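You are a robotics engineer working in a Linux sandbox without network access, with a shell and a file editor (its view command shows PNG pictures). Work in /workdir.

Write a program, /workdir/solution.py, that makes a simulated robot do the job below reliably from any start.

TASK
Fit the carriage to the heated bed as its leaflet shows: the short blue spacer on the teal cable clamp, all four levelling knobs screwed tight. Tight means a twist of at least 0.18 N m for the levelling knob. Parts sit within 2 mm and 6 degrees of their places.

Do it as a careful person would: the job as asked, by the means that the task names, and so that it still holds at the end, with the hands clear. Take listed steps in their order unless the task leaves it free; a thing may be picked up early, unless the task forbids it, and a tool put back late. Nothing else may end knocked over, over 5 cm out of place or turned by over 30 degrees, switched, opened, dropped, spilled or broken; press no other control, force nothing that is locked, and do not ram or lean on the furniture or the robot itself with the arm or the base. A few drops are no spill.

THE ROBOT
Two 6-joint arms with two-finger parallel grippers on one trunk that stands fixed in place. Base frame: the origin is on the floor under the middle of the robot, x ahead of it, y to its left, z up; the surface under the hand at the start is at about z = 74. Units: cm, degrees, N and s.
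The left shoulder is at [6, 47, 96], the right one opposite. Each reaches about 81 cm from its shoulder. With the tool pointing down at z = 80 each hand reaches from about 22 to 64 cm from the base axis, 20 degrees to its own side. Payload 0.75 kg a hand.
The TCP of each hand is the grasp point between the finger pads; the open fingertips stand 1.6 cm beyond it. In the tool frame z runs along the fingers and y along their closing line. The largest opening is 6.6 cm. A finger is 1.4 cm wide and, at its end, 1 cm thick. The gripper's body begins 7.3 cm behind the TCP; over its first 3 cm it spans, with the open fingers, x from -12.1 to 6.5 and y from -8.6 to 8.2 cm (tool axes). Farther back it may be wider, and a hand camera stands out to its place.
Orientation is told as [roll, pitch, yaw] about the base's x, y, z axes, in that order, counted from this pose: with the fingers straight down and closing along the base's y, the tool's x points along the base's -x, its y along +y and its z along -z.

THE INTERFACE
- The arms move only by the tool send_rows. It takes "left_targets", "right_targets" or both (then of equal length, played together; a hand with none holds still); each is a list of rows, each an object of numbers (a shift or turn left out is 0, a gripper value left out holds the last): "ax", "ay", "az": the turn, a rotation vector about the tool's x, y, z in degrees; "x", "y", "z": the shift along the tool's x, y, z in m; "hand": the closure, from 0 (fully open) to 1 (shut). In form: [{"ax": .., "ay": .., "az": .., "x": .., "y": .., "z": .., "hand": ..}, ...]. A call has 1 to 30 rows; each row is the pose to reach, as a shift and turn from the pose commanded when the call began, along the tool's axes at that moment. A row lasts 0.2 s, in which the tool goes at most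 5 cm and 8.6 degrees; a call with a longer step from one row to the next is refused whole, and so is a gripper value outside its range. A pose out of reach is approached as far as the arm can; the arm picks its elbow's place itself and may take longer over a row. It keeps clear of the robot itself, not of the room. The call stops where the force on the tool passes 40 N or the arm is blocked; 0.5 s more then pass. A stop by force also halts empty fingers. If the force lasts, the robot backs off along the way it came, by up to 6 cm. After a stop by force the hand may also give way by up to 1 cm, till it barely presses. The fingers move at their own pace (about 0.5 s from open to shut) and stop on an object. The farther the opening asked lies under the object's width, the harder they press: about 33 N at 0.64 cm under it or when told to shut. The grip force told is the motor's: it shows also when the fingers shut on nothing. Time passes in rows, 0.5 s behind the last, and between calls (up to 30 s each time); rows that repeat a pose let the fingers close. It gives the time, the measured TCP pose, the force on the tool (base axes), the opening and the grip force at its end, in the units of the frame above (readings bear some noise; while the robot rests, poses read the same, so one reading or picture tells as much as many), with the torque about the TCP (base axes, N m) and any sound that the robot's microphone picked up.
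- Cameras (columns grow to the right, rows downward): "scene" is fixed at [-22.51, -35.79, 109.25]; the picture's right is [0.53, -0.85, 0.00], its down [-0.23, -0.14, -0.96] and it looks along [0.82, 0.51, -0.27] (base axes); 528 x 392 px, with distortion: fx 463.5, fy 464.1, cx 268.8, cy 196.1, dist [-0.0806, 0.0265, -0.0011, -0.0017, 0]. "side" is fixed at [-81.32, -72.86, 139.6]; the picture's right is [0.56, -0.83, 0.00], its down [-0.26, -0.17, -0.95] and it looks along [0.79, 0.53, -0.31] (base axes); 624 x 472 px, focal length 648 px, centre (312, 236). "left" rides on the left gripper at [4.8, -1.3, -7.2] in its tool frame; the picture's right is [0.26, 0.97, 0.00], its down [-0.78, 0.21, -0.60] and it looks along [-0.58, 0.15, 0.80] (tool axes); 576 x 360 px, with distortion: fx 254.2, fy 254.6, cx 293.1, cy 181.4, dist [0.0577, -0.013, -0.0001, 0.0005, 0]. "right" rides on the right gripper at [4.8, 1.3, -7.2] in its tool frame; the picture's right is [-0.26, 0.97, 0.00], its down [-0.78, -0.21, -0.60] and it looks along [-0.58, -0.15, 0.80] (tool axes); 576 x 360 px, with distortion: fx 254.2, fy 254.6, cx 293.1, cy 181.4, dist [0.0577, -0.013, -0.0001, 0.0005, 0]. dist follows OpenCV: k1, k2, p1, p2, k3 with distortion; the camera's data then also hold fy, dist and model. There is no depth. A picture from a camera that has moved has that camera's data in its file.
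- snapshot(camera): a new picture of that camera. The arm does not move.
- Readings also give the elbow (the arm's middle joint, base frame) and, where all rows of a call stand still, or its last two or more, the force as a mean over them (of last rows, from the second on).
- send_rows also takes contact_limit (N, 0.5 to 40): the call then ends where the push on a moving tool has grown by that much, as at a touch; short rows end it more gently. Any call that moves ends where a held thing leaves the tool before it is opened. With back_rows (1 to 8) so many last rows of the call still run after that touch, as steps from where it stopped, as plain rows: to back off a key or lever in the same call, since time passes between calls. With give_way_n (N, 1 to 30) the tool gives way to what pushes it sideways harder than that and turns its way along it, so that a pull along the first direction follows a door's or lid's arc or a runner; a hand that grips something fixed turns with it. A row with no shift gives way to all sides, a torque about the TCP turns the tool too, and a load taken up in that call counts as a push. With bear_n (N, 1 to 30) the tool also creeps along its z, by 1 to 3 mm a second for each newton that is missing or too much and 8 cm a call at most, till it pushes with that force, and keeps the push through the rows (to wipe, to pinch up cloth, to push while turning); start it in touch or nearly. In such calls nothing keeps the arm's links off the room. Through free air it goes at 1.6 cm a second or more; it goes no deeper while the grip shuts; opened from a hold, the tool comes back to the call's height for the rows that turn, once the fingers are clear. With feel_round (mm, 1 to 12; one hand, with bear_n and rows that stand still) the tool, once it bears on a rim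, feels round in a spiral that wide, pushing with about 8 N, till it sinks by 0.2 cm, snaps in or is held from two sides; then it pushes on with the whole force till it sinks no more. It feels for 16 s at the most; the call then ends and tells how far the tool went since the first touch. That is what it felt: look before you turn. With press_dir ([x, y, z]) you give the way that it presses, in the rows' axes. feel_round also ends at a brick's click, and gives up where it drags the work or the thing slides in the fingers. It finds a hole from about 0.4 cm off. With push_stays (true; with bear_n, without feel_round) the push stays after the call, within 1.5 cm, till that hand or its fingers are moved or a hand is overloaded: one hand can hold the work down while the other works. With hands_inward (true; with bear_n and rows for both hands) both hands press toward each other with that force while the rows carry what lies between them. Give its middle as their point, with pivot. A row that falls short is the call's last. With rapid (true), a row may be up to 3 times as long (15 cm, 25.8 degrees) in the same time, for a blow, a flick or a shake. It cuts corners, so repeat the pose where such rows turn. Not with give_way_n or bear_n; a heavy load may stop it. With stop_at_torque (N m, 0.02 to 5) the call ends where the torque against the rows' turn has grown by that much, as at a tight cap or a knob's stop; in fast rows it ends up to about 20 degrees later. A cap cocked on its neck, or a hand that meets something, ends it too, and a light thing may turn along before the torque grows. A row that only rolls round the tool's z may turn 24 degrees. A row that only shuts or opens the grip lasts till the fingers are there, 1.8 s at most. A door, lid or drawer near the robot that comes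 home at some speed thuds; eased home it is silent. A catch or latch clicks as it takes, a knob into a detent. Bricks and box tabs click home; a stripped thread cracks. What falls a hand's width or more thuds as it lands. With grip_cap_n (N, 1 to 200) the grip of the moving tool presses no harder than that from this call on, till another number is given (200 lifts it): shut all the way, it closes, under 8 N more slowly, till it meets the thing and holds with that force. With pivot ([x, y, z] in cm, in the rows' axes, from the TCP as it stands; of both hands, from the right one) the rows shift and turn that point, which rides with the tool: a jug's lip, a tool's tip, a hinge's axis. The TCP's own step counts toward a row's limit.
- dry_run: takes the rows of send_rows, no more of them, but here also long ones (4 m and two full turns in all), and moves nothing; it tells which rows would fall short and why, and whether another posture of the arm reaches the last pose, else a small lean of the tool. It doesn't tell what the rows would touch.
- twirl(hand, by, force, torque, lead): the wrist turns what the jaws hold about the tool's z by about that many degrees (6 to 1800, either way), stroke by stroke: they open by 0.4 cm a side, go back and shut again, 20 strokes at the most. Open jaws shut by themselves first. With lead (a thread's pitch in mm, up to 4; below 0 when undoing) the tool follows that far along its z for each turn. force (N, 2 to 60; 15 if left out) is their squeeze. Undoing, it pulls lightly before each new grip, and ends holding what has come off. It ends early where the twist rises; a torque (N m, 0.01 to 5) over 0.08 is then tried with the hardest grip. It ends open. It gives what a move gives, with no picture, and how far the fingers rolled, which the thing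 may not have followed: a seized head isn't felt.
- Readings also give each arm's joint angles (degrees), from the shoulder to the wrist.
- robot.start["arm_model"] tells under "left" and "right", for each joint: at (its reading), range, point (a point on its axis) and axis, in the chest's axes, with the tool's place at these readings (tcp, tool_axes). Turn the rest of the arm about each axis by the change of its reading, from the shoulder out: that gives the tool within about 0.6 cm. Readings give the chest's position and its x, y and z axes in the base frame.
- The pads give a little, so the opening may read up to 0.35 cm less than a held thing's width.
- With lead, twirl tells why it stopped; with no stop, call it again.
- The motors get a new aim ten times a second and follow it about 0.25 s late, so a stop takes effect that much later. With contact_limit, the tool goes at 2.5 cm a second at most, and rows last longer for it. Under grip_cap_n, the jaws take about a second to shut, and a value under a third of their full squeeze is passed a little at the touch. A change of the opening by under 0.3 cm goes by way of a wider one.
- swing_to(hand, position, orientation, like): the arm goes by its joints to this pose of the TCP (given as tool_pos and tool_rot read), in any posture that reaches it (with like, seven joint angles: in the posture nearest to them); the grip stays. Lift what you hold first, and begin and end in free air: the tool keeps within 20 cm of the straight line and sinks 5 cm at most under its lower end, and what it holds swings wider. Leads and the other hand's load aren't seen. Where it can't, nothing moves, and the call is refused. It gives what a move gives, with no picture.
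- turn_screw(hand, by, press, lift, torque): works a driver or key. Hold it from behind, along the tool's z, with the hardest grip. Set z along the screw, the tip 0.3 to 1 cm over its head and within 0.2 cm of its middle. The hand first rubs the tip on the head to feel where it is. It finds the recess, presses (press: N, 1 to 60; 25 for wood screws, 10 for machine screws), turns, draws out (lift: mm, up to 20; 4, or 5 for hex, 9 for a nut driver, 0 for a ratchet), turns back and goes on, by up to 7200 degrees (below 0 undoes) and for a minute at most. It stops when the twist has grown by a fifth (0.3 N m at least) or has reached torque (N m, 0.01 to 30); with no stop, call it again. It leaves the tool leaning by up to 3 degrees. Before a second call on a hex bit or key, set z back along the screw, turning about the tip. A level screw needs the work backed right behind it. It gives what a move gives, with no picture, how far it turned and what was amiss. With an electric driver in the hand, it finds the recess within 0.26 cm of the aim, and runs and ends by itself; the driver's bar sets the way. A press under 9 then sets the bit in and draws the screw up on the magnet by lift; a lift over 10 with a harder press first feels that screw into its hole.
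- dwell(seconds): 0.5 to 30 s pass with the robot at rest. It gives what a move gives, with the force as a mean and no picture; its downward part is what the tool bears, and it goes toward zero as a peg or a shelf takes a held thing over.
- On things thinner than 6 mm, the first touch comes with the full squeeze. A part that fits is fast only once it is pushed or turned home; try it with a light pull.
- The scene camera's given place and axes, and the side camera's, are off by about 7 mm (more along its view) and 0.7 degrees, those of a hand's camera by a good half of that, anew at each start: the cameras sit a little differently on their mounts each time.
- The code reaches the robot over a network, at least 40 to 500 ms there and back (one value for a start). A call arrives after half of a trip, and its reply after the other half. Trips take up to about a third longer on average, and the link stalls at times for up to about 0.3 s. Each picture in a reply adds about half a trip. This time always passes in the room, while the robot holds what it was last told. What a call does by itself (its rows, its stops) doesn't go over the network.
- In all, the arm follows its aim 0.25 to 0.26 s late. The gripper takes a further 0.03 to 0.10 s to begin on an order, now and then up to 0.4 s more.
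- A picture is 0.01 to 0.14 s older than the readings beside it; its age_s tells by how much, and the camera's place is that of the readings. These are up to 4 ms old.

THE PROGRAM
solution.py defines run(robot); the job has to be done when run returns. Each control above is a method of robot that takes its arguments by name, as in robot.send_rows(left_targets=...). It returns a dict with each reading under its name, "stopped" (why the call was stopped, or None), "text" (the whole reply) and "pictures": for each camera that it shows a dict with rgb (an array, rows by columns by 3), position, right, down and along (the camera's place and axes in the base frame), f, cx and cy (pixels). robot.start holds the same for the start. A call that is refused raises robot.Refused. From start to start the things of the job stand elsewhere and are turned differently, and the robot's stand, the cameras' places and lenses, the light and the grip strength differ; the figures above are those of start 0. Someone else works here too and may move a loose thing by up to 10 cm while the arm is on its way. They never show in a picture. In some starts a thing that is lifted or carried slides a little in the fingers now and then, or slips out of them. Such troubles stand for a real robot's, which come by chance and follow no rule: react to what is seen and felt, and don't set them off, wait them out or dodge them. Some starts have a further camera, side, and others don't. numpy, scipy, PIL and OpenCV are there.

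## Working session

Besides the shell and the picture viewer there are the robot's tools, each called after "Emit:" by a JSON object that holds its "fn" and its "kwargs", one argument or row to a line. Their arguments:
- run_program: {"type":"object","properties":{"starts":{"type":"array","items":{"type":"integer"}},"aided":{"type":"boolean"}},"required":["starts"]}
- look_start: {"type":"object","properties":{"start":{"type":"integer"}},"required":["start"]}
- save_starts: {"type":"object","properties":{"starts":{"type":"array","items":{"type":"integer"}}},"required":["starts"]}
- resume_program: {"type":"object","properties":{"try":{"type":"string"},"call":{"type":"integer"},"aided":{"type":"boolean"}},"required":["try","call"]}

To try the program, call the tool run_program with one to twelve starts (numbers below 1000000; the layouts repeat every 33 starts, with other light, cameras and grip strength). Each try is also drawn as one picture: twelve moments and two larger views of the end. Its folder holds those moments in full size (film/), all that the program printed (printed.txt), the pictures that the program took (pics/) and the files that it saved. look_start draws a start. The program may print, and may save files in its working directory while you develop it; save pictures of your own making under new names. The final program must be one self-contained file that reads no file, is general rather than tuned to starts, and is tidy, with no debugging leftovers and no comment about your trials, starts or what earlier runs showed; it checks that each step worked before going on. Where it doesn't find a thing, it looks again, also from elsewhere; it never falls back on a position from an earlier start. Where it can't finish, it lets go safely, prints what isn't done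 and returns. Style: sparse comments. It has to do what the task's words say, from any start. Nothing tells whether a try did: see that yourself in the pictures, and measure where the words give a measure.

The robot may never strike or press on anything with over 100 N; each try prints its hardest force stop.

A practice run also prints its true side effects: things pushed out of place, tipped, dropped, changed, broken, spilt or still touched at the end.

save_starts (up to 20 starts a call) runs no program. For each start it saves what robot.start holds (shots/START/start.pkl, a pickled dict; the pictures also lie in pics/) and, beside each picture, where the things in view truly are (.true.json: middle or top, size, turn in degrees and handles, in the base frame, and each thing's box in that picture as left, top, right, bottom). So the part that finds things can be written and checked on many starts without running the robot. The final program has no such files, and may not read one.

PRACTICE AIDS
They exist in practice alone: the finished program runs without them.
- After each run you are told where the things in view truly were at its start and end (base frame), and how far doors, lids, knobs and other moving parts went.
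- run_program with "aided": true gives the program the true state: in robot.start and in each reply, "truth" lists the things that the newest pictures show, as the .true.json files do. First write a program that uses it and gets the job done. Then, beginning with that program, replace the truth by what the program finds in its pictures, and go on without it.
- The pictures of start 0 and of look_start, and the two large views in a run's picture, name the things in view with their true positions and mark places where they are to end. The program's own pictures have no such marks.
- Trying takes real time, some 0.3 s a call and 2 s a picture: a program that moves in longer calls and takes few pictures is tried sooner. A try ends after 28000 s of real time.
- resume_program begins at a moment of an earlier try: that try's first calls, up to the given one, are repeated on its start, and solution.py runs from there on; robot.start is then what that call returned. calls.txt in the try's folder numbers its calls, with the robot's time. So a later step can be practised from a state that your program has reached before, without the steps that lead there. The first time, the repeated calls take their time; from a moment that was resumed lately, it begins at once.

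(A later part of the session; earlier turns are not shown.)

```bash
cd /workdir && cat src/g_job.py src/e_rig.py src/f_room.py
```

```text
# ---------------------------------------------------------------- looking

STAGE = np.array([-4.9, 0, 0])
HOVER = 0.45
TABLE_MIDDLE = np.array([44, 3, PLATE_HEIGHT])
OVERVIEWS = ((50, 10, 21), (0, 10, 20), (-50, 10, 21), (0, 18, 26), (-90, 12, 24), (90, 12, 24))
PICK_REACH, WORK_REACH = 59.6, 58.8
ON_SCREWS = pose((DECK + BLOCK[2]) * UP)
LOOKOUTS = [(-9, 27), (4, 30), (16, 26), (14, 6), (-11, 7), (-11, -7), (14, -8), (3, -26)]
MORE_LOOKOUTS = [(26, 26), (-4, 38), (12, 38), (-14, 20), (0, 15), (0, 0), (0, -15), (-8, -32), (14, -32)]


def of(kind, things):
    return [thing for thing in things if thing.kind is kind]


class Bench:
    """What is known of the things on the table, and the moves that keep clear of them."""

    def __init__(self, robot):
        self.rig = Rig(robot)
        self.home = None
        self.loose, self.fitted = [], []  # in the base frame; in the bed's frame
        self.mirages = []
        self.held = None  # in the working tool's frame
        self.origin = None  # the held thing as it lay, and the tool's pose on it
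        self.pending = None  # a part that may have reached its seat
        self.working = self.rig.right

    def blocks(self, but=None):
        things = [(t.kind, t.pose) for t in self.loose if t is not but]
        things += [(t.kind, self.rig.bed @ t.pose) for t in self.fitted if t is not but]
        depth = carry(inverse(self.home), but.place)[0] if but in self.loose else 0
        return furniture(self.home, depth) + bed_blocks(self.rig.bed) + [b for kind, T in things for b in kind.blocks(T)]

    def park(self, arm):
        goal = upright((32, np.copysign(34, arm.chain.shoulder[1]), 99), 0)
        if self.home is None:
            arm.move(goal, step=4, rest=0)
        else:
            self.travel(arm, goal, rest=0)

    def use(self, arm):
        if self.working is not arm:
            self.park(self.working)
        self.working = arm

    def travel(self, arm, goal, gap=None, rest=2):
        """Goes up, across and down, at the lowest height that is clear."""
        points = gripper_points(arm.gap if gap is None else max(gap, arm.gap))
        if self.held:
            points = np.concatenate([points] + [carry(self.held.pose, hull) for hull in self.held.kind.hulls])
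        blocks, ways = self.blocks(), []
        for height in self.rig.bed[2, 3] + np.array([7.5, 10, 13, 17, 23]):
            vias = [shifted(T, max(0, height - T[2, 3]) * UP) for T in (arm.tool, goal)]
            try:
                start = arm.route(vias[:1], 2)[-1]
                poses = np.array([arm.chain.forward(q) for q in arm.path(start, vias[1], 1.5)])
            except Trouble:
                continue
            ways.append((min(clearance(poses, points, blocks).min(), 2.5), -height, vias))
            if ways[-1][0] == 2.5:
                break
        if not ways:
            raise Trouble(f"the {arm.side} arm has no way there")
        room, _, vias = max(ways, key=lambda way: way[:2])
        if room < 2.5: note("travel room", float(room), vias[0][2, 3], vias[1][2, 3])  #D
        arm.move(*vias, goal, step=2.5 if self.held else 3.5, gap=gap, rest=rest)

    def snap(self, arm, search=False):
        """A picture, which also brings the held thing and the rig up to date."""
        view = arm.snap()
        if self.held:
            self.refit_held(view)
        self.rig.model = ASSEMBLED if of(CARRIAGE, self.fitted) else BARE
        clear = copy.copy(view)
        if self.held:
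            clear.hide(arm.hand @ self.held.pose, self.held.kind.hulls)
        for thing in self.fitted:
            if thing.kind is not CARRIAGE:
                clear.hide(inverse(view.camera) @ self.rig.bed @ thing.pose, thing.kind.hulls)
        view.on_bed = self.rig.refine(clear) or search and self.rig.locate(clear)
        view.camera = clear.camera
        return view

    def sight(self, arm):
        """Whether the bed is seen from here; tries again in case the arm was still settling."""
        if self.snap(arm).on_bed:
            return True
        note("sight first", self.rig.fit.hits, self.rig.fit.strays, self.rig.fit.count)  #D
        arm.rest()
        return self.snap(arm).on_bed

    def refit_held(self, view):
        kind, best = self.held.kind, None
        for x, z, lean in ((0, 0, 0), (0, 0.5, 0), (0.5, 0.3, 0), (-0.5, 0.3, 0), (0, 0.2, 20), (0, 0.2, -20)):
            guess = pose(self.held.place * (1, 0, 1) + (x, 0, z), turn((0, 1, 0), lean) @ self.held.pose[:3, :3])
            fit = kind.fit(view, view.arm.hand, guess, kind.PLAY)
            best = fit if best is None or fit.share > best.share else best
            if best.share > 0.78:
                break
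        self.held.fit = best  #D
        if not view.arm.holds(kind) or best.share < 0.35:
            note("held lost", view.gap, best.hits, best.share)  #D
            raise Trouble(f"the {kind.name} isn't in the hand")
        self.held.pose = kind.squared(best.pose)

    def look(self, arm, target, aside, back, height, search=False):
        self.use(arm)
        goal = arm.viewpoint(target, aside, back, height)
        while clearance(goal[None], gripper_points(FULL_GAP), self.blocks())[0] < 1.5 and height < 25:
            height += 1.5
            goal = arm.viewpoint(target, aside, back, height)
        self.travel(arm, goal, gap=FULL_GAP)
        view = self.snap(arm, search)
        self.notice(view)
        return view

    def nearer(self, point):
        return min(self.rig.arms, key=lambda arm: norm(point - arm.chain.shoulder))

    def find_bed(self, arm):
        self.use(arm)
        for aside, back, height in ((0, 9, 14),) + OVERVIEWS:
            self.travel(arm, arm.viewpoint(self.rig.bed[:3, 3], aside, back, height))
            if self.snap(arm, search=True).on_bed:
                return
        raise Trouble("the heated bed was lost from sight")

    def first_views(self, arm):
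        """Pictures from high over the table, till they show the fingers and the bed."""
        views, adjusted = [], False
        for aside, back, height in OVERVIEWS:
            arm.move(arm.viewpoint(TABLE_MIDDLE, aside, back, height), gap=FULL_GAP)
            views.append(arm.snap())
            adjusted = adjusted or len(views) > 2 and self.rig.adjust_camera(arm, views)
            if adjusted and any(self.rig.locate(view) for view in views):
                return views
        raise Trouble("the heated bed wasn't found")

    def calibrate(self):
        views, rig = [], self.rig
        for arm in rig.arms:
            arm.reset()
        for arm in rig.arms:
            self.use(arm)
            views += self.first_views(arm)
            self.home = rig.bed
            for aside, back, height in ((-60, 9, 12), (0, 8, 10), (60, 9, 12)):
                views.append(self.look(arm, rig.bed[:3, 3], aside, back, height))
                note("cal", arm.side, views[-1].on_bed, rig.fit.hits, rig.fit.share)  #D
        if rig.relearn(views) < 7:
            raise Trouble("the bed wasn't seen well enough to work from")
        self.home, self.loose = rig.bed, []
        for view in views:
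            view.camera = view.arm.camera(view.q)
            self.notice(view)
        note("calibrated", rig.bed, rig.left.errors, rig.right.errors, truth("heated bed", rig.bed[:3, 3]))  #D

    def plausible(self, kind, point):
        x, y, _ = carry(inverse(self.home), point)
        on_bed = carry(inverse(self.rig.bed), point)
        taken = [t.place for t in of(kind, self.fitted)] + [np.zeros(3)] * (kind is TALL)
        return (-18 < x < (33 if y > 19 else 22.5) and abs(y) < 46
                and all(norm((on_bed - place)[:2]) > 1.2 + 2 * kind.radius * any(place) for place in taken)
                and all(norm(point - place) > 1.5 for place in self.mirages))

    def resting(self, view, uv):
        """Where parts seen at these pixels would lie: on the fitted carriage, or else on the board."""
        low, high = (view.on_level(uv, self.rig.bed[2, 3] + z) for z in (0.2, DECK + KNOB.height / 2))
        on_deck = carriage_cover(1.0)(carry(inverse(self.rig.bed), high)[:, :2]) & bool(of(CARRIAGE, self.fitted))
        return np.where(on_deck[:, None], high, low)

    def notice(self, view):
        """Brings the list of loose round parts into line with a picture."""
        eye = view.camera[:3, 3]

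        def agree(spot, thing):
            ray = unit(spot - eye)
            level_miss = (spot + ray * (thing.place[2] - spot[2]) / ray[2] - thing.place)[:2]
            return norm(level_miss) < 1.2 + 0.4 * thing.kind.radius + 0.02 * norm(spot - eye)

        for kind in (k for k in (TALL, SHORT, KNOB) if len(of(k, self.fitted)) < COUNTS[k]):
            spots = [p for p in kind.spots(view, lambda uv: self.resting(view, uv)) if norm(p - eye) < 48]
            for thing in of(kind, self.loose):
                in_view = view.sees(view.pixels(carry(thing.pose, kind.hulls[0] * 1.5))).all()
                if in_view and norm(thing.place - eye) < thing.range + 6 and not any(agree(p, thing) for p in spots):
                    self.loose.remove(thing)
            for spot in spots:
                near = [t for t in of(kind, self.loose) if agree(spot, t)]
                whole = view.sees(view.pixels(spot + kind.hulls[0])).all()
                if not near and self.plausible(kind, spot):
                    near = [Thing(kind, pose(spot))]
                    self.loose += near
                for thing in near[:1]:
                    if norm(spot - eye) + 15 * (not whole) < thing.range:
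                        thing.pose, thing.range = pose(spot), norm(spot - eye) + 15 * (not whole)

    def notice_carriage(self, view):
        around = view.on_level([view.centre * (1, 0.7)], self.home[2, 3] + 1.2)[0]
        fits = [CARRIAGE.fit(view, inverse(view.camera), shifted(guess, BLOCK[2] * UP), spread([1, 1, 0.6], 5))
                for guess in CARRIAGE.guesses(view, around)]
        fit = max(fits, key=lambda f: f.hits * f.share)
        note("carriage?", fit.pose, fit.hits, fit.share, truth("carriage", fit.pose[:3, 3]))  #D
        if fit.hits > 50 and fit.share > 0.55:
            self.loose = [t for t in self.loose if t.kind is not CARRIAGE] + [Thing(CARRIAGE, fit.pose)]

    def missing(self, kind):
        return COUNTS[kind] - len(of(kind, self.loose + self.fitted))

    def survey(self, lookouts, wanted=None):
        """Looks over the table; with `wanted`, only till such a part is found."""
        targets = carry(self.home, [(x, y, 0) for x, y in lookouts])
        for target in sorted(targets, key=lambda p: self.nearer(p) is not self.working):
            view = self.look(self.nearer(target), target, 0, 10, 17)
            if self.missing(CARRIAGE) > 0 and (wanted is CARRIAGE or target[1] < self.home[1, 3] - 20):
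                self.notice_carriage(view)
            if of(wanted, self.loose):
                break
        for t in self.loose: note("  loose", t.kind.name, t.place - self.home[:3, 3], t.range)  #D

    def inspect(self, arm, thing):
        """Finds out from two close pictures how a thing lies."""
        kind = thing.kind
        back, height = (7, 11) if kind is CARRIAGE else (5.5, 6.5)
        views = [self.look(arm, thing.place, aside, back, height) for aside in (45, -45)]
        if thing not in self.loose:
            raise Trouble(f"the {kind.name} is no longer there")
        if kind is CARRIAGE:
            guesses = [thing.pose]
        else:
            guesses = [pose(sighted(kind, views, thing.place), R) for R in kind.postures()]
        results = []
        for guess in guesses:
            first = kind.fit(views[0], inverse(views[0].camera), guess, spread(0.3, [10, 10, 3]))
            second = kind.fit(views[1], inverse(views[1].camera), first.pose, first.doubt + spread(0.15, 2))
            results.append(((first.share + second.share) / 2, second))
        share, fit = max(results, key=lambda result: result[0])
        note("inspect", kind.name, fit.pose, np.array([r[0] for r in results]), truth(kind.name, thing.place))  #D
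        if share < 0.5:
            self.loose.remove(thing)
            self.mirages.append(thing.place)
            raise Trouble(f"what looked like a {kind.name} isn't one")
        thing.pose, thing.range = kind.settled(fit.pose), 0


def sighted(kind, views, place):
    """Where the lines of sight to a part's patches meet."""
    weight, pull = 0.02 * np.eye(3), 0.02 * place
    for view in views:
        for spot in sorted(kind.spots(view, lambda uv: view.on_level(uv, place[2])), key=lambda p: norm(p - place))[:1]:
            if norm(spot - place) < 2.5:
                ray = unit(spot - view.camera[:3, 3])
                across = np.eye(3) - np.outer(ray, ray)
                weight, pull = weight + across, pull + across @ spot
    return np.linalg.solve(weight, pull)


# ---------------------------------------------------------------- calibration

BOARD_COLOUR = np.array([160, 145, 118])
PLATE_HEIGHT = 75.3


def fit_fingers(views, hand):
    """Where the tool is for its camera, from the fingers' outline against several backgrounds."""
    view = copy.copy(views[0])
    view.rgb = (np.mean([v.rgb for v in views], 0) + np.max([v.rgb for v in views], 0)) / 2
    view.uncover()
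    edges = finger_edges(view.gap)
    grey = view.smooth.mean(2)
    normal = edges.drawn(view, hand)[1]
    shifts = grid(*[np.arange(-1.3, 1.31, 0.1)] * 3)
    uv = view.project(carry(hand, edges.points + shifts[:, None]))
    score = np.clip(sample(grey, uv + 2.5 * normal) - sample(grey, uv - 2.5 * normal), -10, 30).mean(1)
    guess = hand @ pose(shifts[score.argmax()])
    return Fit(view, np.eye(4), lambda eye, reach: [edges], guess, spread(0.5, 0.4), (5, 3, 2, 2))


def colour_gains(views, points):
    """Gains that give the board, seen at most of these points, its usual colour."""
    pixels = [view.pixels(points) for view in views]
    colours = np.concatenate([sample(view.rgb, uv[view.sees(uv)]) for view, uv in zip(views, pixels)])
    if len(colours) < 30:
        return np.ones(3)
    red, _, blue = shares(colours)
    warm = colours[(red - blue > np.percentile(red - blue, 50)) & (red - blue < 0.25)]
    return BOARD_COLOUR / np.median(warm, axis=0)


def fit_bed(view, model, guess, doubt):
    """The best of a few fits: the heater's tracks look alike a pitch apart."""
    blur = np.sqrt(doubt[0, 0] + doubt[1, 1] + 100 * doubt[5, 5]) * view.focal[0] / norm(guess[:3, 3])
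    reaches = [r for r in (18, 12, 8, 5) if r < 3 * blur] + [4, 3, 2, 2]
    fits = []
    for shift in sorted(grid((0, -0.6, 0.6), (0, -TRACE_PITCH, TRACE_PITCH), [0]), key=norm):
        if shift @ np.linalg.solve(doubt[:3, :3], shift) < 9:
            fits.append(Fit(view, np.eye(4), model, guess, doubt, reaches, shift))
            if fits[-1].share > 0.8 or fits[0].count < 30:
                break
    return max(fits, key=lambda fit: fit.merit)


class Rig:
    """A Kalman filter over each arm's joint errors and camera mount, and the bed's pose."""

    def __init__(self, robot):
        self.left, self.right = self.arms = [Arm(robot, side) for side in ("left", "right")]
        self.bed = None
        self.model = BARE
        self.prior = np.zeros((30, 30))
        for first in (0, 12):
            self.prior[first:first + 6, first:first + 6] = np.diag([1.0, 1.0, 1.0, 3.0, 3.0, 3.0]) ** 2
        self.prior[24:, 24:] = spread([0, 0, 0.3], [0.1, 0.1, 0])
        self.doubt = self.prior.copy()

    def first(self, arm):
        return 12 * self.arms.index(arm)

    def adjust_camera(self, arm, views):
        """Sets the arm's colour gains and camera mount from pictures of the board."""
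        fit = fit_fingers(views, arm.hand)
        note("fingers", arm.side, fit.hits, fit.share)  #D
        if fit.share < 0.85:
            return False
        arm.hand, i = fit.pose, self.first(arm) + 6
        self.prior[i:i + 6, i:i + 6] = self.doubt[i:i + 6, i:i + 6] = fit.doubt + spread(0.02, 0.05)
        for view in views:
            view.uncover()
            view.hide(arm.hand, finger_hulls(view.gap))
            view.camera = arm.camera(view.q)
        arm.gains = colour_gains(views, grid(np.arange(36, 57), np.arange(-26, 38), [PLATE_HEIGHT]))
        for view in views:
            view.rgb *= np.float32(arm.gains)
        return True

    def loosen(self, shift, degrees):
        """The bed may have slid."""
        self.doubt[24:, 24:] += spread([shift, shift, 0], [0, 0, degrees])

    def _expect(self, view):
        arm = view.arm

        def seen(x):
            tool = arm.chain.forward(view.q + arm.errors + x[:6])
            return arm.hand @ from_twist(x[6:12]) @ inverse(tool) @ self.bed @ from_twist(x[12:])

        now = seen(np.zeros(18))
        slope = np.zeros((6, 30))
        columns = np.r_[self.first(arm) + np.arange(12), 24:30]
        slope[:, columns] = np.transpose([to_twist(inverse(now) @ seen(d)) for d in 1e-4 * np.eye(18)]) / 1e-4
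        return now, slope

    def refine(self, view, hits=28):
        """Learns from the bed in a picture; False where it is not seen as expected."""
        arm, i = view.arm, self.first(view.arm)
        wander = 0.015 + 0.003 * min(norm((view.q - arm.last_seen)[:3]), 30)
        self.doubt[i:i + 6, i:i + 6] += np.eye(6) * wander ** 2
        arm.last_seen = view.q
        now, slope = self._expect(view)
        doubt, jolted = self.doubt, self.doubt.copy()
        jolted[i:i + 6, i:i + 6] += np.eye(6) * 0.15 ** 2
        jolted[24:, 24:] += spread([0.7, 0.7, 0], [0, 0, 3])
        expected, wider = (slope @ d @ slope.T + spread(0.025, 0.1) for d in (doubt, jolted))
        fit = fit_bed(view, self.model, now, expected)
        if fit.count > 50 and (fit.share < 0.55 or fit.strays > 0.1 * fit.hits):
            other = fit_bed(view, self.model, now, wider)
            note("   wider", fit.hits, fit.strays, fit.count, "->", other.hits, other.strays, other.count, other.twist * np.repeat([1, 1 / DEG], 3))  #D
            if other.merit > max(35, 1.15 * fit.merit):
                fit, doubt, expected = other, jolted, wider
        self.fit = fit  #D
        if fit.hits < max(hits, 2.7 * fit.strays) or fit.share < 0.55:
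            return False
        gain = doubt @ slope.T @ np.linalg.inv(expected)
        change = gain @ fit.twist
        self.doubt = doubt + np.diag(0.08 * change) ** 2 - gain @ (expected - fit.doubt) @ gain.T
        for each in self.arms:
            own = change[self.first(each):][:12]
            each.errors, each.hand = each.errors + own[:6], each.hand @ from_twist(own[6:])
        self.bed = self.bed @ from_twist(change[24:])
        view.camera = arm.camera(view.q)
        return True

    def relearn(self, views):
        """Goes over the first pictures again, now that the errors are roughly known."""
        self.doubt = self.prior.copy()
        self.loosen(1, 2)
        return sum(self.refine(view) for view in views)

    def locate(self, view):
        """Searches a picture for the bed."""
        known, doubt = self.bed, self.doubt.copy()
        if known is None:
            guesses = bed_guesses(view, view.on_level([view.centre * (1, 0.6)], PLATE_HEIGHT)[0], 0, 36)
        else:
            guesses = bed_guesses(view, known[:3, 3], heading(known[:, 0]), 15)
        for guess in guesses:
            self.bed = guess
            self.loosen(3, 10)
            if self.refine(view, hits=100):
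                return True
            self.bed, self.doubt = known, doubt.copy()
        return False


# ---------------------------------------------------------------- room to move

def gripper_points(gap):
    """Points on the fingers, the rail, the camera and the bracket opposite it."""
    points = []
    for z in (TIP, 0.7, -0.4, -2.0, -3.9):
        up = (TIP - z) / 5.5
        xs, ys = np.linspace(-0.31 - 1.4 * up, 1.09 + 0.9 * up, 3), gap / 2 + np.linspace(0, 1 + 1.5 * up, 3)
        points.append(grid(xs, np.r_[ys, -ys], [z]))
    return np.concatenate(points + [grid((-2.8, 0, 2.8), np.linspace(-8.8, 8.8, 11), [-7.0]),
                                    grid((4.5, 6.7), np.linspace(-2.8, 2.8, 5), [-6.8]),
                                    grid((-12.4, -10.5), (-2.6, -0.9, 0.9, 2.6), (-9.0, -13.0))])


def clearance(poses, points, blocks):
    """The least distance of the points from the blocks, at each pose; height counts threefold."""
    world = np.float32(points @ poses[:, :3, :3].transpose(0, 2, 1) + poses[:, None, :3, 3])
    least = np.full(len(poses), 9.0)
    for frame, half, rounding in blocks:
        x, y, z = np.moveaxis(world @ np.float32(frame[:3, :3].T) + np.float32(frame[:3, 3]), -1, 0)
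        x, y = np.abs(x) - half[0], np.abs(y) - half[1]
        aside = np.where((x > 0) & (y > 0), np.hypot(x, y), np.maximum(x, y)) - rounding
        least = np.minimum(least, np.maximum(aside, 3 * z).min(1))
    return least


def furniture(home, depth):
    """The robot's stand, and what surrounds the bed's first place; the leaflet stands behind `depth`."""
    leaflet = home @ pose((max(21.5, depth + 3.5), 0, -1.3), turn((0, 1, 0), -60))
    return [block(home, (-17, 60), (-80, 80), -1.3), block(home, (-13.5, 18.5), (-35, 35), -0.5),
            block(home, (-4, 9), (-24.7, -20.5), 0.5), block(leaflet, (0, 31), (-22, 22), 0),
            block(np.eye(4), (-20, 19), (-70, 70), 87.5)]


def bed_blocks(bed):
    return [block(bed, (-9, 9), (-9, 9), 0), block(bed, (4.8, 9.8), (6, 8.4), CLAMP_TOP),
            block(bed, (8.2, 9.8), (6.3, 8.1), 1.45)] + [
                block(bed @ pose(screw), (0, 0), (0, 0), SCREW_TOP, 0.6) for screw in SCREWS]


def slant(poses):
    return np.arccos(np.clip(-poses[..., 2, 2], -1, 1)) / DEG


def wrist_roll(arm, poses):
    outward = poses[:, :3, 3] - 20 * poses[:, :3, 2] - arm.chain.shoulder
    return wrap(heading(poses[:, :3, 1].T) - 90 - heading(outward.T))


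def strain(arm, poses, reach):
    """What speaks against each pose: a stretched arm, a slanted tool, a wrist near its stop."""
    stretch, roll = arm.chain.stretch(poses), np.abs(wrist_roll(arm, poses))
    cost = 6 * ramp(stretch, reach - 4, reach) ** 2 + (slant(poses) / 20) ** 2 + 3 * ramp(roll, 130, 165)
    return np.where((stretch > reach) | (roll > 165), np.inf, cost)


def squeeze(room):
    return np.where(room < 0.1, np.inf, 12 * ramp(room, 0.75, 0.1) ** 2)


def cheapest(arm, poses, costs):
    """Index of the cheapest pose that the arm can come down on, or None."""
    for k in np.argsort(costs)[:np.isfinite(costs).sum()]:
        if all(arm.chain.posture(shifted(poses[k], h * UP)) is not None for h in (0, 6)):
            return k
    return None


def grasps(thing):
    """Tool poses on a thing, and the lean that each has to it."""
    poses, leans = [], []
    for lean in thing.kind.LEANS:
        for spin in thing.kind.SPINS:
            R = thing.pose[:3, :3] @ turn(UP, spin) @ leaned(lean)
            if slant(R) < 46:
                grip = thing.kind.grip(lean, slant(R))
                poses += [pose(thing.place - R @ (grip + shallow * UP), R) for shallow in (0, 0.25)]
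                leans += [lean, lean]
    return np.array(poses), np.array(leans)


def stances(kind, held, foot):
    """Poses that stand a held round part on a point, as upright as the hand can lean."""
    lean = lean_of(held)
    tilt = turn((0, 1, 0), lean - np.clip(lean, -32, 42))
    return np.array([pose(foot + kind.rise(tilt[:, 2]) * UP, turn(UP, yaw) @ tilt) for yaw in range(0, 360, 10)])
```

```bash
cd /workdir && cat src/c_parts.py src/c_models.py
```

```text
# ---------------------------------------------------------------- the parts

def block(T, x, y, top, rounding=0.0):
    """An obstacle: all that lies under a rounded rectangle in frame T."""
    return inverse(T @ pose((np.mean(x), np.mean(y), top))), np.array([np.ptp(x), np.ptp(y)]) / 2, rounding


def leaned(lean):
    """The tool's axes on an upright part; a positive lean lowers the camera's side."""
    return TOOL_DOWN @ turn((0, 1, 0), -lean)


def lean_of(held):
    return np.arctan2(-held[0, 2], -held[2, 2]) / DEG


class Spacer:
    """A round part. Its frame sits at its middle, with z along its bore."""

    PLAY = spread([0.25, 0.04, 0.25], [1, 5, 1])  # between the pads
    SPINS = range(0, 360, 15)
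    LEANS = (0, 10, -10, 18, -18, 26, -26, 32, -32, 38, -40, 44, 50, -50, 58, -58, 66, 122, -122, 130, -130)

    def __init__(self, name, radius, height, seat, hue, hue_width):
        self.name, self.radius, self.height, self.seat = name, radius, height, seat
        self.hue, self.hue_width = hue, hue_width
        self.width, self.opening = 2 * radius, 2 * radius + 1.6
        self.hulls = [np.concatenate([circle(s * height / 2 * UP, radius, None, 12).points for s in (-1, 1)])]

    def rise(self, axis):
        """Height of the middle above the lowest point."""
        return self.height / 2 * abs(axis[2]) + self.radius * norm(axis[:2])

    def blocks(self, T):
        radius = self.radius + 0.3 * norm(T[:2, 2])
        return [block(pose(T[:3, 3]), (0, 0), (0, 0), self.rise(T[:3, 2]), radius)]

    def grip(self, lean, slant):
        """Where the part's middle is to lie in the tool's frame."""
        depth = (self.height / 2 - 0.27 - 0.65 * np.sin(slant * DEG)) / np.cos(slant * DEG)
        return np.array([TIP_X, 0, TIP - min(depth, 0.6)])

    def settled(self, T):
        """The pose as it must be at rest, with a level y axis."""
        axis = T[:3, 2] * np.sign(T[2, 2])
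        slope = 0 if axis[2] > 0.85 else 90 if axis[2] < 0.3 else between(axis, UP)
        return pose(T[:3, 3], turn(UP, heading(axis) * (slope > 0)) @ turn((0, 1, 0), slope))

    def squared(self, held):
        """The pose in the tool's frame as the pads square it."""
        return pose(held[:3, 3], leaned(wrap(lean_of(held), 180)).T)

    def postures(self):
        return [np.eye(3)] + [turn(UP, a) @ turn((0, 1, 0), 90) for a in range(0, 180, 30)]

    def tint(self, rgb):
        hsv = cv2.cvtColor(np.float32(rgb).reshape(-1, 1, 3), cv2.COLOR_RGB2HSV) if rgb.size else rgb
        hue, saturation, value = np.moveaxis(hsv.reshape(rgb.shape), -1, 0)
        near = ramp(np.abs(wrap(hue - self.hue)), self.hue_width + 3, self.hue_width)
        return near * ramp(saturation, 0.42, 0.52) * ramp(value, 25, 45)

    def spots(self, view, locate):
        """Places of the patches with this part's colour and about its size; `locate` maps pixels to places."""
        mask = np.uint8(self.tint(view.smooth) * view.free > 0.5)
        _, _, stats, centres = cv2.connectedComponentsWithStats(mask)
        if len(centres) < 2:
            return []
        points = locate(centres[1:])
        depth = carry(inverse(view.camera), points)[:, 2]
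        size = stats[1:, 4] * (depth / view.focal[0]) ** 2 / (self.radius * (2 * self.radius + self.height))
        return list(points[(size > 0.4) & (size < 2.4) & (stats[1:, 4] > 12)])

    def outer_test(self, inside, outside):
        return self.tint(inside) * (1 - self.tint(outside))

    def face_test(self, inside, outside):
        return self.tint(inside) * np.maximum(1 - self.tint(outside), darker(outside, inside))

    def bore_test(self, inside, outside):
        return self.tint(inside) * darker(outside, inside)

    def model(self, eye, reach):
        top = np.copysign(self.height / 2, eye[2])
        rim, foot = (circle(z * UP, self.radius, self.outer_test, 36) for z in (top, -top))
        edges = [rim.only(facing(rim, eye) != (abs(eye[2]) > abs(top))), foot.only(facing(foot, eye))]
        if abs(eye[2]) > 0.5 * norm(eye) and reach < 5:
            edges.append(circle(top * UP, 0.26, self.bore_test, 16, inward=True))
        aside = np.arccos(min(1, self.radius / max(norm(eye[:2]), 1e-6))) / DEG
        outs = [level(heading(eye) + s * aside) for s in (-1, 1) if aside > 65]
        return edges + [segment(self.radius * o + top * UP, self.radius * o - top * UP, o, self.outer_test, 0.2)
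                        for o in outs]

    def fit(self, view, frame, guess, doubt):
        return Fit(view, frame, self.model, guess, doubt, (12, 8, 5, 3, 2, 2))


class Knob(Spacer):
    TEETH = 14

    def grip(self, lean, slant):
        return super().grip(lean, slant) * (lean != 0, 1, 1) + (0, 0, 0.1)

    def settled(self, T):
        slope = between(T[:3, 2], UP)
        slope *= slope > 6
        return pose(T[:3, 3], turn(UP, heading(T[:3, 2]) * (slope > 0)) @ turn((0, 1, 0), slope))

    def postures(self):
        return [np.eye(3)] + [turn(level(a), 28) for a in range(0, 360, 90)]

    def teeth(self, radius, phase):
        angles = (np.arange(self.TEETH)[:, None] + phase + (-0.09, 0.09)).ravel() * 360 / self.TEETH
        out = np.array([level(a) for a in angles])
        return Edges(radius * out + self.height / 2 * UP, np.cross(UP, out), out, self.face_test)

    def flanks(self):
        sides = np.tile([-1, 1], self.TEETH)
        out = np.array([level(a) for a in (np.arange(2 * self.TEETH) // 2 + 0.25 * sides) * 360 / self.TEETH])
        ahead = np.cross(UP, out) * sides[:, None]
        return Edges(1.9 * out + self.height / 2 * UP, out - 0.7 * ahead, ahead + 0.7 * out, self.face_test)

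    def model(self, eye, reach):
        top = self.height / 2
        ring = circle(top * UP, 0.41, self.outer_test, 20, inward=True)
        if reach > 3:
            rim, foot = (circle(z * UP, r, self.outer_test, 42) for z, r in ((top, 1.9), (top - 1.1, 1.95)))
            return [rim.only(~facing(rim, eye)), foot.only(facing(foot, eye)), ring]
        return [self.teeth(2.0, 0), self.teeth(1.8, 0.5), self.flanks(), ring]

    def fit(self, view, frame, guess, doubt):
        rough = Fit(view, frame, self.model, guess, doubt, (18, 12, 8, 5, 4))
        doubt = 4 * rough.doubt * np.outer(*[np.arange(6) < 5] * 2) + spread(0.1, [2, 2, 5])
        spins = [pose(rotation=turn(UP, k * 120 / self.TEETH)) for k in range(3)]
        return max((Fit(view, frame, self.model, rough.pose @ spin, doubt, (3, 2, 2)) for spin in spins),
                   key=lambda fit: fit.share)


ARM_HALF, SPINE_HALF = 1.1, 2.5
BLOCK = np.array([2.15, 1.38, 0.9])


def metal_test(inside, outside):
    (ri, _, bi), (ro, _, bo) = shares(inside), shares(outside)
    plain = ramp(np.abs(ri - bi), 0.075, 0.05) * ramp(inside.sum(-1), 150, 220)
    return plain * np.maximum(ramp((ro - bo) - (ri - bi), 0.015, 0.04), darker(outside, inside))


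def side_test(inside, outside):
    return ramp(inside.sum(-1), 100, 160)


def block_test(inside, outside):
    return darker(inside, outside) * ramp(inside.sum(-1), 380, 300)


def carriage_cover(margin):
    def covered(p):
        x, y = np.abs(p.T)
        arm = np.hypot(x - 6, np.maximum(y - 7.2, 0)) < ARM_HALF + margin
        return arm | ((x < 6) & (y < SPINE_HALF + margin))
    return covered


def block_covers(middle):
    return [(middle + z * BLOCK[2], box_cover(-2.45, 2.45, -1.65, 1.65)) for z in (-0.4, 0.2, 1)]


def carriage_model(middle, drop=0.0):
    """The carriage's edges, with the middle of its belt block at the given height.

    A side that shows has two edges; wide searches expect the one `drop` below the top.
    """
    lines, deck = [], (middle - BLOCK[2]) * UP
    for screw in SCREWS:
        flip = np.sign(screw)
        lines += [segment(flip * a + deck, flip * b + deck, flip * out, metal_test, 0.35) for a, b, out in (
            ((6 + ARM_HALF, 0, 0), (6 + ARM_HALF, 7.2, 0), (1, 0, 0)),
            ((6 - ARM_HALF, SPINE_HALF + 0.5, 0), (6 - ARM_HALF, 7.2, 0), (-1, 0, 0)),
            ((0, SPINE_HALF, 0), (5.5 - ARM_HALF, SPINE_HALF, 0), (0, 1, 0)))]
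        end = circle(screw + deck, ARM_HALF, metal_test, 20)
        lines.append(end.only(end.out[:, 1] * flip[1] > 0))
    plate = joined(lines)
    top = rectangle(-BLOCK[0], BLOCK[0], -BLOCK[1], BLOCK[1], middle + BLOCK[2], block_test, 0.3)

    def model(eye, reach):
        edges = [outline(plate, eye, drop)]
        if reach <= 3:
            near = plate.only(facing(plate, eye))
            edges = [outline(plate, eye, DECK - SPACER_TOP), Edges(near.points, near.along, near.out, side_test)]
        return [unhidden(e, eye, block_covers(middle)) for e in edges] + [top.only(~facing(top, eye))]

    return model


def assembled_model():
    deck = [(z, carriage_cover(0.25)) for z in (SPACER_TOP, DECK)]
    bed, carriage = bed_model(deck + block_covers(DECK + BLOCK[2])), carriage_model(DECK + BLOCK[2])
    return lambda eye, reach: bed(eye, reach) + carriage(eye, reach)


class Carriage:
    """Held by its belt block, where its frame sits; x runs along the spine."""

    PLAY = spread([0.06, 0.25, 0.25], [4, 1, 1])
    SPINS, LEANS = (90, 270), (-34, -28, -20, -10, 0, 10, 20, 28, 35)
    SLABS = [((-7.1, -4.9), (-8.3, 8.3)), ((4.9, 7.1), (-8.3, 8.3)), ((-5.5, 5.5), (-SPINE_HALF, SPINE_HALF))]
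    name, width, opening, height = "carriage", 2 * BLOCK[0], 6.2, 2 * BLOCK[2]
    grip = Spacer.grip

    def __init__(self):
        self.models = [carriage_model(0, drop) for drop in (0, DECK - SPACER_TOP)]
        self.hulls = [grid(x, y, (SPACER_TOP - DECK - BLOCK[2], -BLOCK[2])) for x, y in self.SLABS]
        self.hulls.append(grid(*np.outer(BLOCK, (-1, 1))))

    def blocks(self, T):
        slabs = [block(T, x, y, -BLOCK[2]) for x, y in self.SLABS]
        return slabs + [block(T, *np.outer(BLOCK[:2], (-1, 1)), BLOCK[2])]

    def settled(self, T):
        return T

    squared = settled

    def fit(self, view, frame, guess, doubt):
        fits = [Fit(view, frame, model, guess, doubt, (18, 12, 8, 5, 3, 2, 2)) for model in self.models]
        return max(fits, key=lambda fit: fit.hits)

    def guesses(self, view, around):
        """Likely poses: a bright H with a dark block in its middle."""
        red, _, blue = shares(view.smooth)
        light = np.log(view.smooth.mean(2) + 20)
        layers = np.dstack([ramp(red - blue, 0.075, 0.045), light - np.median(light[view.free > 0])])
        x, y = np.abs(PATTERN_CELLS[:, :2].T)
        metal, halo = carriage_cover(0)(PATTERN_CELLS[:, :2]), carriage_cover(1.5)(PATTERN_CELLS[:, :2])
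        dark = (x < BLOCK[0]) & (y < BLOCK[1])
        shape = metal / metal.sum() - (halo & ~metal) / (halo & ~metal).sum()
        bright = shape + (metal & ~dark) / (metal & ~dark).sum() * 0.5 - dark / dark.sum() * 0.5
        return matches(view, layers, (shape, bright), around, range(0, 180, 6))


TALL = Spacer("tall spacer", 0.775, 1.8, 0, 20.5, 5.5)
SHORT = Spacer("short spacer", 0.775, 1.2, CLAMP_TOP, 210, 15)
KNOB = Knob("levelling knob", 2.0, 1.5, DECK, 2, 10)
CARRIAGE = Carriage()
BARE, ASSEMBLED = bed_model(), assembled_model()
COUNTS = {TALL: 3, SHORT: 1, CARRIAGE: 1, KNOB: 4}


class Thing:
    def __init__(self, kind, T):
        self.kind, self.pose = kind, T
        self.range = 99  # how far off the picture was that gave the pose
        self.tight = kind is not KNOB
        self.tries = 0

    @property
    def place(self):
        return self.pose[:3, 3]
# ---------------------------------------------------------------- the fingers

TIP, TIP_X = 1.6, 0.39


def darker(inside, outside):
    return ramp(outside.sum(-1) - inside.sum(-1), 15, 60)


def finger_edges(gap):
    edges = []
    for side in (-1, 1):
        front, back = (np.array([TIP_X + x, side * gap / 2, TIP]) for x in (0.53, -0.53))
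        edges += [segment(front, back, (0, -side, 0.3), darker, 0.17),
                  segment(front, front + (0.59, side * 1.34, -3), (1, 0, 1), darker, 0.25),
                  segment(back, back + (-0.8, side * 0.15, -3), (-1, -side, 0), darker, 0.25)]
    return joined(edges)


def finger_hulls(gap):
    point = [(x, 0, TIP) for x in (-0.14, 0.92)] + [(x, y, -3.9) for x in (-1.7, 2.0) for y in (0, 2.5)]
    root = [(x, y, z) for x, z in ((2.45, -3.4), (-2.2, -3.4), (2.9, -6.0), (-2.2, -7.0)) for y in (0.0, 2.6)]
    return [(np.array(part) + (0, gap / 2, 0)) * (1, side, 1) for part in (point, root) for side in (-1, 1)]


def nominal_mount(sign):
    axes = [[0.256 * sign, 0.9665, 0], [-0.776, 0.2055 * sign, -0.5965], [-0.5765, 0.153 * sign, 0.8025]]
    return pose((4.8, -1.3 * sign, -7.2), np.transpose(axes))


# ---------------------------------------------------------------- the heated bed

PLATE_HALF = 9.01
SCREWS = np.array([[6, 7.2, 0], [6, -7.2, 0], [-6, -7.2, 0], [-6, 7.2, 0]])
SCREW_TOP, CLAMP_TOP, SPACER_TOP, DECK = 2.85, 0.6, 1.8, 2.2
TRACE_PITCH = 0.7231


def plate_test(inside, outside):
    (ri, gi, bi), (ro, go, bo) = shares(inside), shares(outside)
    plain = ramp(np.abs(ri - gi), 0.14, 0.1) * ramp(np.abs(ro - go), 0.1, 0.06)
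    board = ramp(ro - bo, 0.04, 0.06) * ramp(outside.sum(-1) / (inside.sum(-1) + 30), 1.15, 1.4)
    return plain * np.maximum(ramp((ro - bo) - (ri - bi), 0.015, 0.045), board)


def patch_test(inside, outside):
    (ri, _, bi), (ro, _, bo) = shares(inside), shares(outside)
    return ramp((ri - bi) - (ro - bo), 0.04, 0.1) * ramp(ro - bo, 0.15, 0.08)


def clamp_test(inside, outside):
    (ri, gi, _), (ro, go, _) = shares(inside), shares(outside)
    return ramp(gi - ri, 0.04, 0.09) * np.maximum(ramp(go - ro, 0.1, 0.05), darker(outside, inside))


def plug_test(inside, outside):
    (ri, gi, bi), (ro, go, bo) = shares(inside), shares(outside)
    yellow = ramp(gi - bi, 0.12, 0.2) * ramp(ri - gi, 0.16, 0.1) * ramp(ri - gi, -0.05, -0.02)
    return yellow * np.maximum(ramp(np.minimum(ro, go) - bo, 0.18, 0.12), darker(outside, inside))


class Traces(Edges):
    """The heater's bright tracks, measured by the phase of their pattern."""

    def measure(self, view, T, reach):
        phase = np.linspace(-2 * np.pi, 2 * np.pi, 24, endpoint=False) + np.pi / 12
        step = self.out[:, None] * (phase * TRACE_PITCH / (2 * np.pi))[:, None]
        line = view.project(carry(T, self.points[:, None] + step))
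        seen = view.sees(line).all(1) & (norm(line[:, 0] - line[:, -1]) > 13)
        points, out = self.points[seen], self.out[seen]
        strip = points[:, None] + step[seen]
        grey = sum(sample(view.rgb, view.project(carry(T, strip + s * self.along[seen][:, None]))).mean(-1)
                   for s in (-0.2, -0.1, 0, 0.1, 0.2)) / 5
        basis = np.c_[np.cos(phase), np.sin(phase), phase ** 0, phase, phase ** 2]
        terms = grey @ np.linalg.pinv(basis).T
        size, rest = np.hypot(terms[:, 0], terms[:, 1]), (grey - terms @ basis.T).std(1)
        shift = np.arctan2(terms[:, 1], terms[:, 0]) * TRACE_PITCH / (2 * np.pi)
        found = view.project(carry(T, points + out * shift[:, None]))
        normal = self.only(seen).drawn(view, T)[1]
        return points, found, normal, (size > 1.5) & (size > 1.8 * rest) & (size < 30)


def unhidden(edges, eye, covers):
    """Drops points whose line of sight passes through (height, test) covers."""
    keep = np.ones(len(edges.points), bool)
    for height, covered in covers:
        rise = (height - edges.points[:, 2:]) / np.maximum(eye[2] - edges.points[:, 2:], 0.1)
        keep &= ~(covered((edges.points + rise * (eye - edges.points))[:, :2]) & (rise[:, 0] > 0.01))
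    return type(edges)(edges.points[keep], edges.along[keep], edges.out[keep], edges.test)


def box_cover(x0, x1, y0, y1):
    return lambda p: (p[:, 0] > x0) & (p[:, 0] < x1) & (p[:, 1] > y0) & (p[:, 1] < y1)


def disc_cover(centre, radius):
    return lambda p: norm(p - centre[:2]) < radius


def bed_model(covers=()):
    plate = rectangle(-PLATE_HALF, PLATE_HALF, -PLATE_HALF, PLATE_HALF, 0, plate_test, 0.35)
    blocks = [rectangle(-0.9, 0.9, -1.2, 1.2, 0.02, patch_test, 0.25),
              rectangle(4.8, 9.8, 6.01, 8.39, CLAMP_TOP, clamp_test, 0.25),
              rectangle(8.2, 9.75, 6.3, 8.1, 1.42, plug_test, 0.25)]
    blocks[1] = blocks[1].only(blocks[1].points[:, 0] < 8)
    grid = np.array([[x, -7.62 + k * TRACE_PITCH, 0] for k in range(1, 21) for x in np.arange(-6.4, 7.3, 0.8)])
    grid = grid[(np.abs(grid[:, 0]) > 1.3) | (np.abs(grid[:, 1]) > 2.1)]
    traces = Traces(grid, (1, 0, 0), (0, 1, 0), None)
    clamp = [(z, box_cover(4.5, 10.1, 5.7, 8.7)) for z in (0.2, CLAMP_TOP)]
    covers = list(covers) + [(1.4, box_cover(8, 10, 6.1, 8.3))]

    def model(eye, reach):
        sharp = ((eye - plate.points) * plate.out).sum(1) < (0.25 if reach < 5 else 5) * eye[2]
        low = [outline(plate.only(sharp), eye, 0.1)] + [traces] * (reach < 3)
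        return [unhidden(e, eye, covers + clamp) for e in low] + [unhidden(e, eye, covers) for e in blocks]

    return model


def bed_guesses(view, around, yaw, within):
    """Likely poses of the bed: a grey square with a teal clamp in one corner."""
    red, green, blue = shares(view.smooth)
    layers = np.dstack([ramp(red - blue, 0.075, 0.045) * 2 - 1, ramp(green - red, 0.04, 0.09)])
    x, y, _ = PATTERN_CELLS.T
    size = np.maximum(np.abs(x), np.abs(y))
    square = np.where(size < 9, np.where(size > 7.5, 1, 0.1), -1.0 * (size < 10.5))
    clamp = 12.0 * ((np.abs(x - 6.8) < 2.5) & (np.abs(y - 7.2) < 1.5))
    return matches(view, layers, (square, clamp), around, yaw + np.arange(-88, 92, 4), within)
```

```bash
cd /workdir && cat dev/note.py dev/main.py dev/sum.py dev/s.sh tmp/rows.py tmp/yaw.py; ls runs
```

```text
import pickle, time, sys
np.set_printoptions(suppress=True,precision=2,linewidth=250)
LOG=None
class Log:
    def __init__(s,robot,n=0):
        global LOG; LOG=s
        s.r=robot; s.start=robot.start; s.Refused=robot.Refused; s.f=open('log.pkl','wb'); s.notes=open('notes.txt','w'); s.n=n; s.t=0; s.truth=[]; s.put('start',{},robot.start)
    def put(s,n,kw,r):
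        s.t=r.get('t',s.t); s.last=r
        if r.get('truth'): s.truth=r['truth']
        pickle.dump((n,kw,r),s.f); s.f.flush()
    def __getattr__(s,n):
        if n=="fits": raise AttributeError(n)
        def f(**kw):
            r=getattr(s.r,n)(**kw); s.n+=1; s.put(n,kw,r); return r
        return f
def fmt(x):
    if isinstance(x,float): return '%.2f'%x
    if isinstance(x,np.ndarray) and x.shape==(4,4): return '<%s z%s y%.0f>'%(x[:3,3].round(2),x[:3,2].round(2),heading(x[:3,0]))
    return str(x)
def note(*a):
    print('%4d %4.0f'%(LOG.n,LOG.t) if LOG else '',*map(fmt,a),flush=True,file=LOG.notes if LOG else sys.stdout)
def truth(name,near):
    ts=[t for t in (LOG.truth if LOG else []) if name in t['name'] and 'kit' not in t['name'] and 'leaflet' not in t['name']]
    if not ts: return ''
    t=min(ts,key=lambda t:norm(np.array(t['centre'])[:2]-near[:2]))
    return 'TRUE %s y%.0f t%.0f'%(t['centre'],t['yaw'],t['tilt'])
def felt(a):
    r=a.reply; s=a.side
    return 'F%s T%s gap%.2f %s'%(r[s+'_contact_force'],r[s+'_wrist_torque'],a.gap,[x for x in r['text'].split('\n') if not x.startswith(('left_','right_','chest','t:')) and 'allow a turn' not in x] and [x[:95] for x in r['text'].split('\n') if x.startswith(('the ','stopped','sound','heard')) or not x.startswith(('left','right','chest','t:'))] or '')
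def checkpoint(job,tag):
    if LOG is None: return
    robots=[a.robot for a in job.rig.arms]
    state=dict(arms=[{k:v for k,v in vars(a).items() if k not in('robot','reply')} for a in job.rig.arms],rig={k:getattr(job.rig,k) for k in('bed','doubt','prior')},
      job={k:v for k,v in vars(job).items() if k not in('rig','loose','fitted','held','working','origin','pending')},
      loose=[(t.kind.name,t.pose,vars(t).get('range')) for t in job.loose],fitted=[(t.kind.name,t.pose) for t in job.fitted],working=job.working and job.working.side)
    for a in state['arms']: a['chain']=vars(a['chain']); a['slack']=vars(a['slack'])
    pickle.dump(state,open('cp_%04d.pkl'%LOG.n,'wb')); note('CHECKPOINT',tag)
def restore(job,path):
    st=pickle.load(open(path,'rb')); kinds={k.name:k for k in(TALL,SHORT,KNOB,CARRIAGE)}
    for a,d in zip(job.rig.arms,st['arms']):
        vars(a.chain).update(d.pop('chain')); vars(a.slack).update(d.pop('slack')); vars(a).update(d)
    vars(job.rig).update(st['rig']); vars(job).update(st['job'])
    job.loose=[Thing(kinds[n],T) for n,T,r in st['loose']]
    for t,(n,T,r) in zip(job.loose,st['loose']): t.range=r
    job.fitted=[Thing(kinds[n],T) for n,T in st['fitted']]
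    for t in job.fitted: t.tight=True
    job.working=st['working'] and getattr(job.rig,st['working'])
    if any(t.kind is CARRIAGE for t in job.fitted): job.rig.model=ASSEMBLED
def spy(Fit):
    plain=Fit.__init__
    def init(s,view,frame,model,guess,doubt,reaches,*more):
        plain(s,view,frame,model,guess,doubt,reaches,*more)
        if LOG is None: return
        if not hasattr(LOG,'fits'): LOG.fits=open('fits.pkl','wb')
        f=sys._getframe(1); who=[]
        while f and len(who)<7: who.append(f.f_code.co_name); f=f.f_back
        import zlib
        pickle.dump(dict(n=LOG.n,who=who,name=getattr(getattr(model,'__self__',None),'name',getattr(model,'__qualname__','')),frame=frame,guess=guess,doubt=doubt,reaches=reaches,pose=s.pose,hits=s.hits,share=s.share,
           marks=[np.float32(m) for m in s.marks],mask=zlib.compress(np.packbits(view.free>0).tobytes()),gains=view.arm.gains,hand=view.arm.hand,camera=view.camera,gap=view.gap,side=view.arm.side),LOG.fits); LOG.fits.flush()
    Fit.__init__=init
spy(Fit)
plain_run=run
def run(robot):
    import os,json,traceback
    cfg=json.load(open('/workdir/dev/resume.json')) if robot.start['t']>0 else None
    robot=Log(robot,cfg['call'] if cfg else 0)
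    try:
        if cfg:
            job=Job(robot); restore(job,'/workdir/runs/%s/cp_%04d.pkl'%(cfg['try'],cfg['call'])); job.work(); job.withdraw()
        else: plain_run(robot)
        note('END')
    except Exception as e: note('FAILED',traceback.format_exc()); print('FAILED',repr(e))
    note('cpu',time.process_time())
import sys,glob,re
for pat in sys.argv[1:]:
  for d in sorted(glob.glob('/workdir/runs/%s*'%pat),key=lambda d:int(d.split('start')[-1]) if d.split('start')[-1].isdigit() else 0):
    try: L=open(d+'/notes.txt').read().split('\n')
    except FileNotFoundError: continue
    out=[]; turned=None; firms=[]; stops=0; seeks=0
    for l in L:
        w=l.split()
        if len(w)<3: continue
        if w[2]=='stroke': turned=float(w[3])
        if w[2]=='firm': firms.append(float(w[3]))
        if w[2]=='STOPPED' and 'torque' in l: stops+=1
        if w[2]=='STOPPED' and 'first touch' in l: seeks+=1
        if w[2]=='STOPPED' and 'torque' not in l and 'first touch' not in l: out.append('\n     %s STOP %s'%(w[0],l[l.rfind("['"):][:90]))
        if w[2]=='confirm' and 'knob' in l and turned:
            m=re.search(r'knob \[([^\]]*)\]',l); z=re.search(r'TRUE \[([^\]]*)\]',l)
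            out.append('K(%d s%d f%d %.2f z%s %s)'%(turned,stops,len(firms),max(firms or [0]),m.group(1).split()[2],z.group(1).split()[2] if z else '')); turned=None; firms=[]; stops=0
        if w[2] in('TROUBLE','FAILED'): out.append('\n     %s %s\n    '%(w[0],' '.join(w[3:])[:110]))
        if w[2]=='cpu': out.append('t%s seeks%d'%(w[1],seeks))
    print(d.split('/')[-1],re.sub(r'\n +\n','\n',' '.join(out)))
#!/bin/bash
# short view: s.sh RUN [from] [to]
bash /workdir/dev/n.sh $1 | awk -v a=${2:-0} -v b=${3:-99999} '$1+0>=a && $1+0<=b && $1 ~ /^[0-9]+$/' | grep -v " loose \| cal \|carriage? " | sed 's/ held \[\([^]]*\)\]/ h[\1]/; s/stopped in row [0-9]* ([a-z]* hand)://; s/; the commanded pose is[a-z ]*//g; s/ y-*[0-9]* t0//g' | cut -c1-${W:-200}
import sys,pickle; sys.path.insert(0,'dev')
from sol import *
from ana import load
import types
L=load('runs/%s'%sys.argv[1]); a,b=int(sys.argv[2]),int(sys.argv[3]); full=len(sys.argv)>4
rob=types.SimpleNamespace(start=L[0][2]); arms={s:Arm(rob,s) for s in('left','right')}
for i,(n,kw,r) in enumerate(L):
    if n=='send_rows':
        s='left' if 'left_targets' in kw else 'right'; A=arms[s]; T0=A.aim
        for k,rw in enumerate(kw[s+'_targets']):
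            tw=np.array([rw.get(k,0) for k in('x','y','z','ax','ay','az')])/np.repeat([0.01,1/DEG],3)
            A.aim=T0@from_twist(tw); A.aimed=A.joints(A.aim,A.aimed)
            if full and a<=i<=b and k%int(sys.argv[4])==0: print('      ',A.aim[:3,3].round(1),A.aimed.round(0))
        A.read(r)
        if a<=i<=b: print(i,'%.1f'%r['t'],s[0],len(kw[s+'_targets']),np.array(r[s+'_joint angles'])[JOINTS],'lead',(A.aimed-A.q).round(1),r[s+'_tool_pos'],r[s+'_contact_force'],r[s+'_finger_gap'],[x[:140] for x in r['text'].split('\n') if not x.startswith(('left','right','chest','t:'))])
        if r['stopped']: A.aim=told_pose(r,s); A.aimed=A.q
    elif n=='swing_to':
        s=kw['hand']; A=arms[s]; A.aim=told_pose({s+'_tool_pos':kw['position'],s+'_tool_rot':kw['orientation']},s); A.aimed=A.joints(A.aim,A.q); A.read(r)
        if a<=i<=b: print(i,'swing',(A.aimed-A.q).round(1),r[s+'_tool_pos'],[x[:140] for x in r['text'].split('\n') if not x.startswith(('left','right','chest','t:'))])
import sys,pickle; sys.path.insert(0,'dev')
from ana import load
import numpy as np
for run in sys.argv[1:]:
    L=load('runs/'+run); last=None
    for i,(n,kw,r) in enumerate(L):
        b=[t for t in r.get('truth') or [] if t['name']=='heated bed']
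        if not b: continue
        b=b[0]; now=np.r_[b['centre'],b['yaw'],b['tilt']]
        if last is not None and (np.linalg.norm(now[:2]-last[:2])>0.55 or abs(now[3]-last[3])>2.5):
            s='left' if 'left_targets' in kw else 'right'
            rows=kw.get(s+'_targets',[])
            print(run,i,n,len(rows),'az %.0f'%rows[-1]['az'] if rows else '',{k:v for k,v in kw.items() if 'targets' not in k},(now-last).round(1),r.get(s+'_contact_force'),r.get(s+'_wrist_torque'))
        last=now
003_start0
004_start0
005_start0
006_start0
007_start0
008_start0
008_start7
009_start0
010_start0
011_start0
012_start0
013_start0
014_start0
015_start1
015_start2
015_start3
015_start4
016_start1
017_start0
017_start1
017_start25
017_start7
018_start7
019_start7
020_start0
020_start1
020_start10
020_start2
020_start25
020_start7
021_start0
021_start1
021_start10
021_start25
021_start3
021_start7
022_start11
022_start12
022_start14
022_start20
022_start21
022_start27
022_start31
022_start4
022_start5
022_start6
022_start8
022_start9
```

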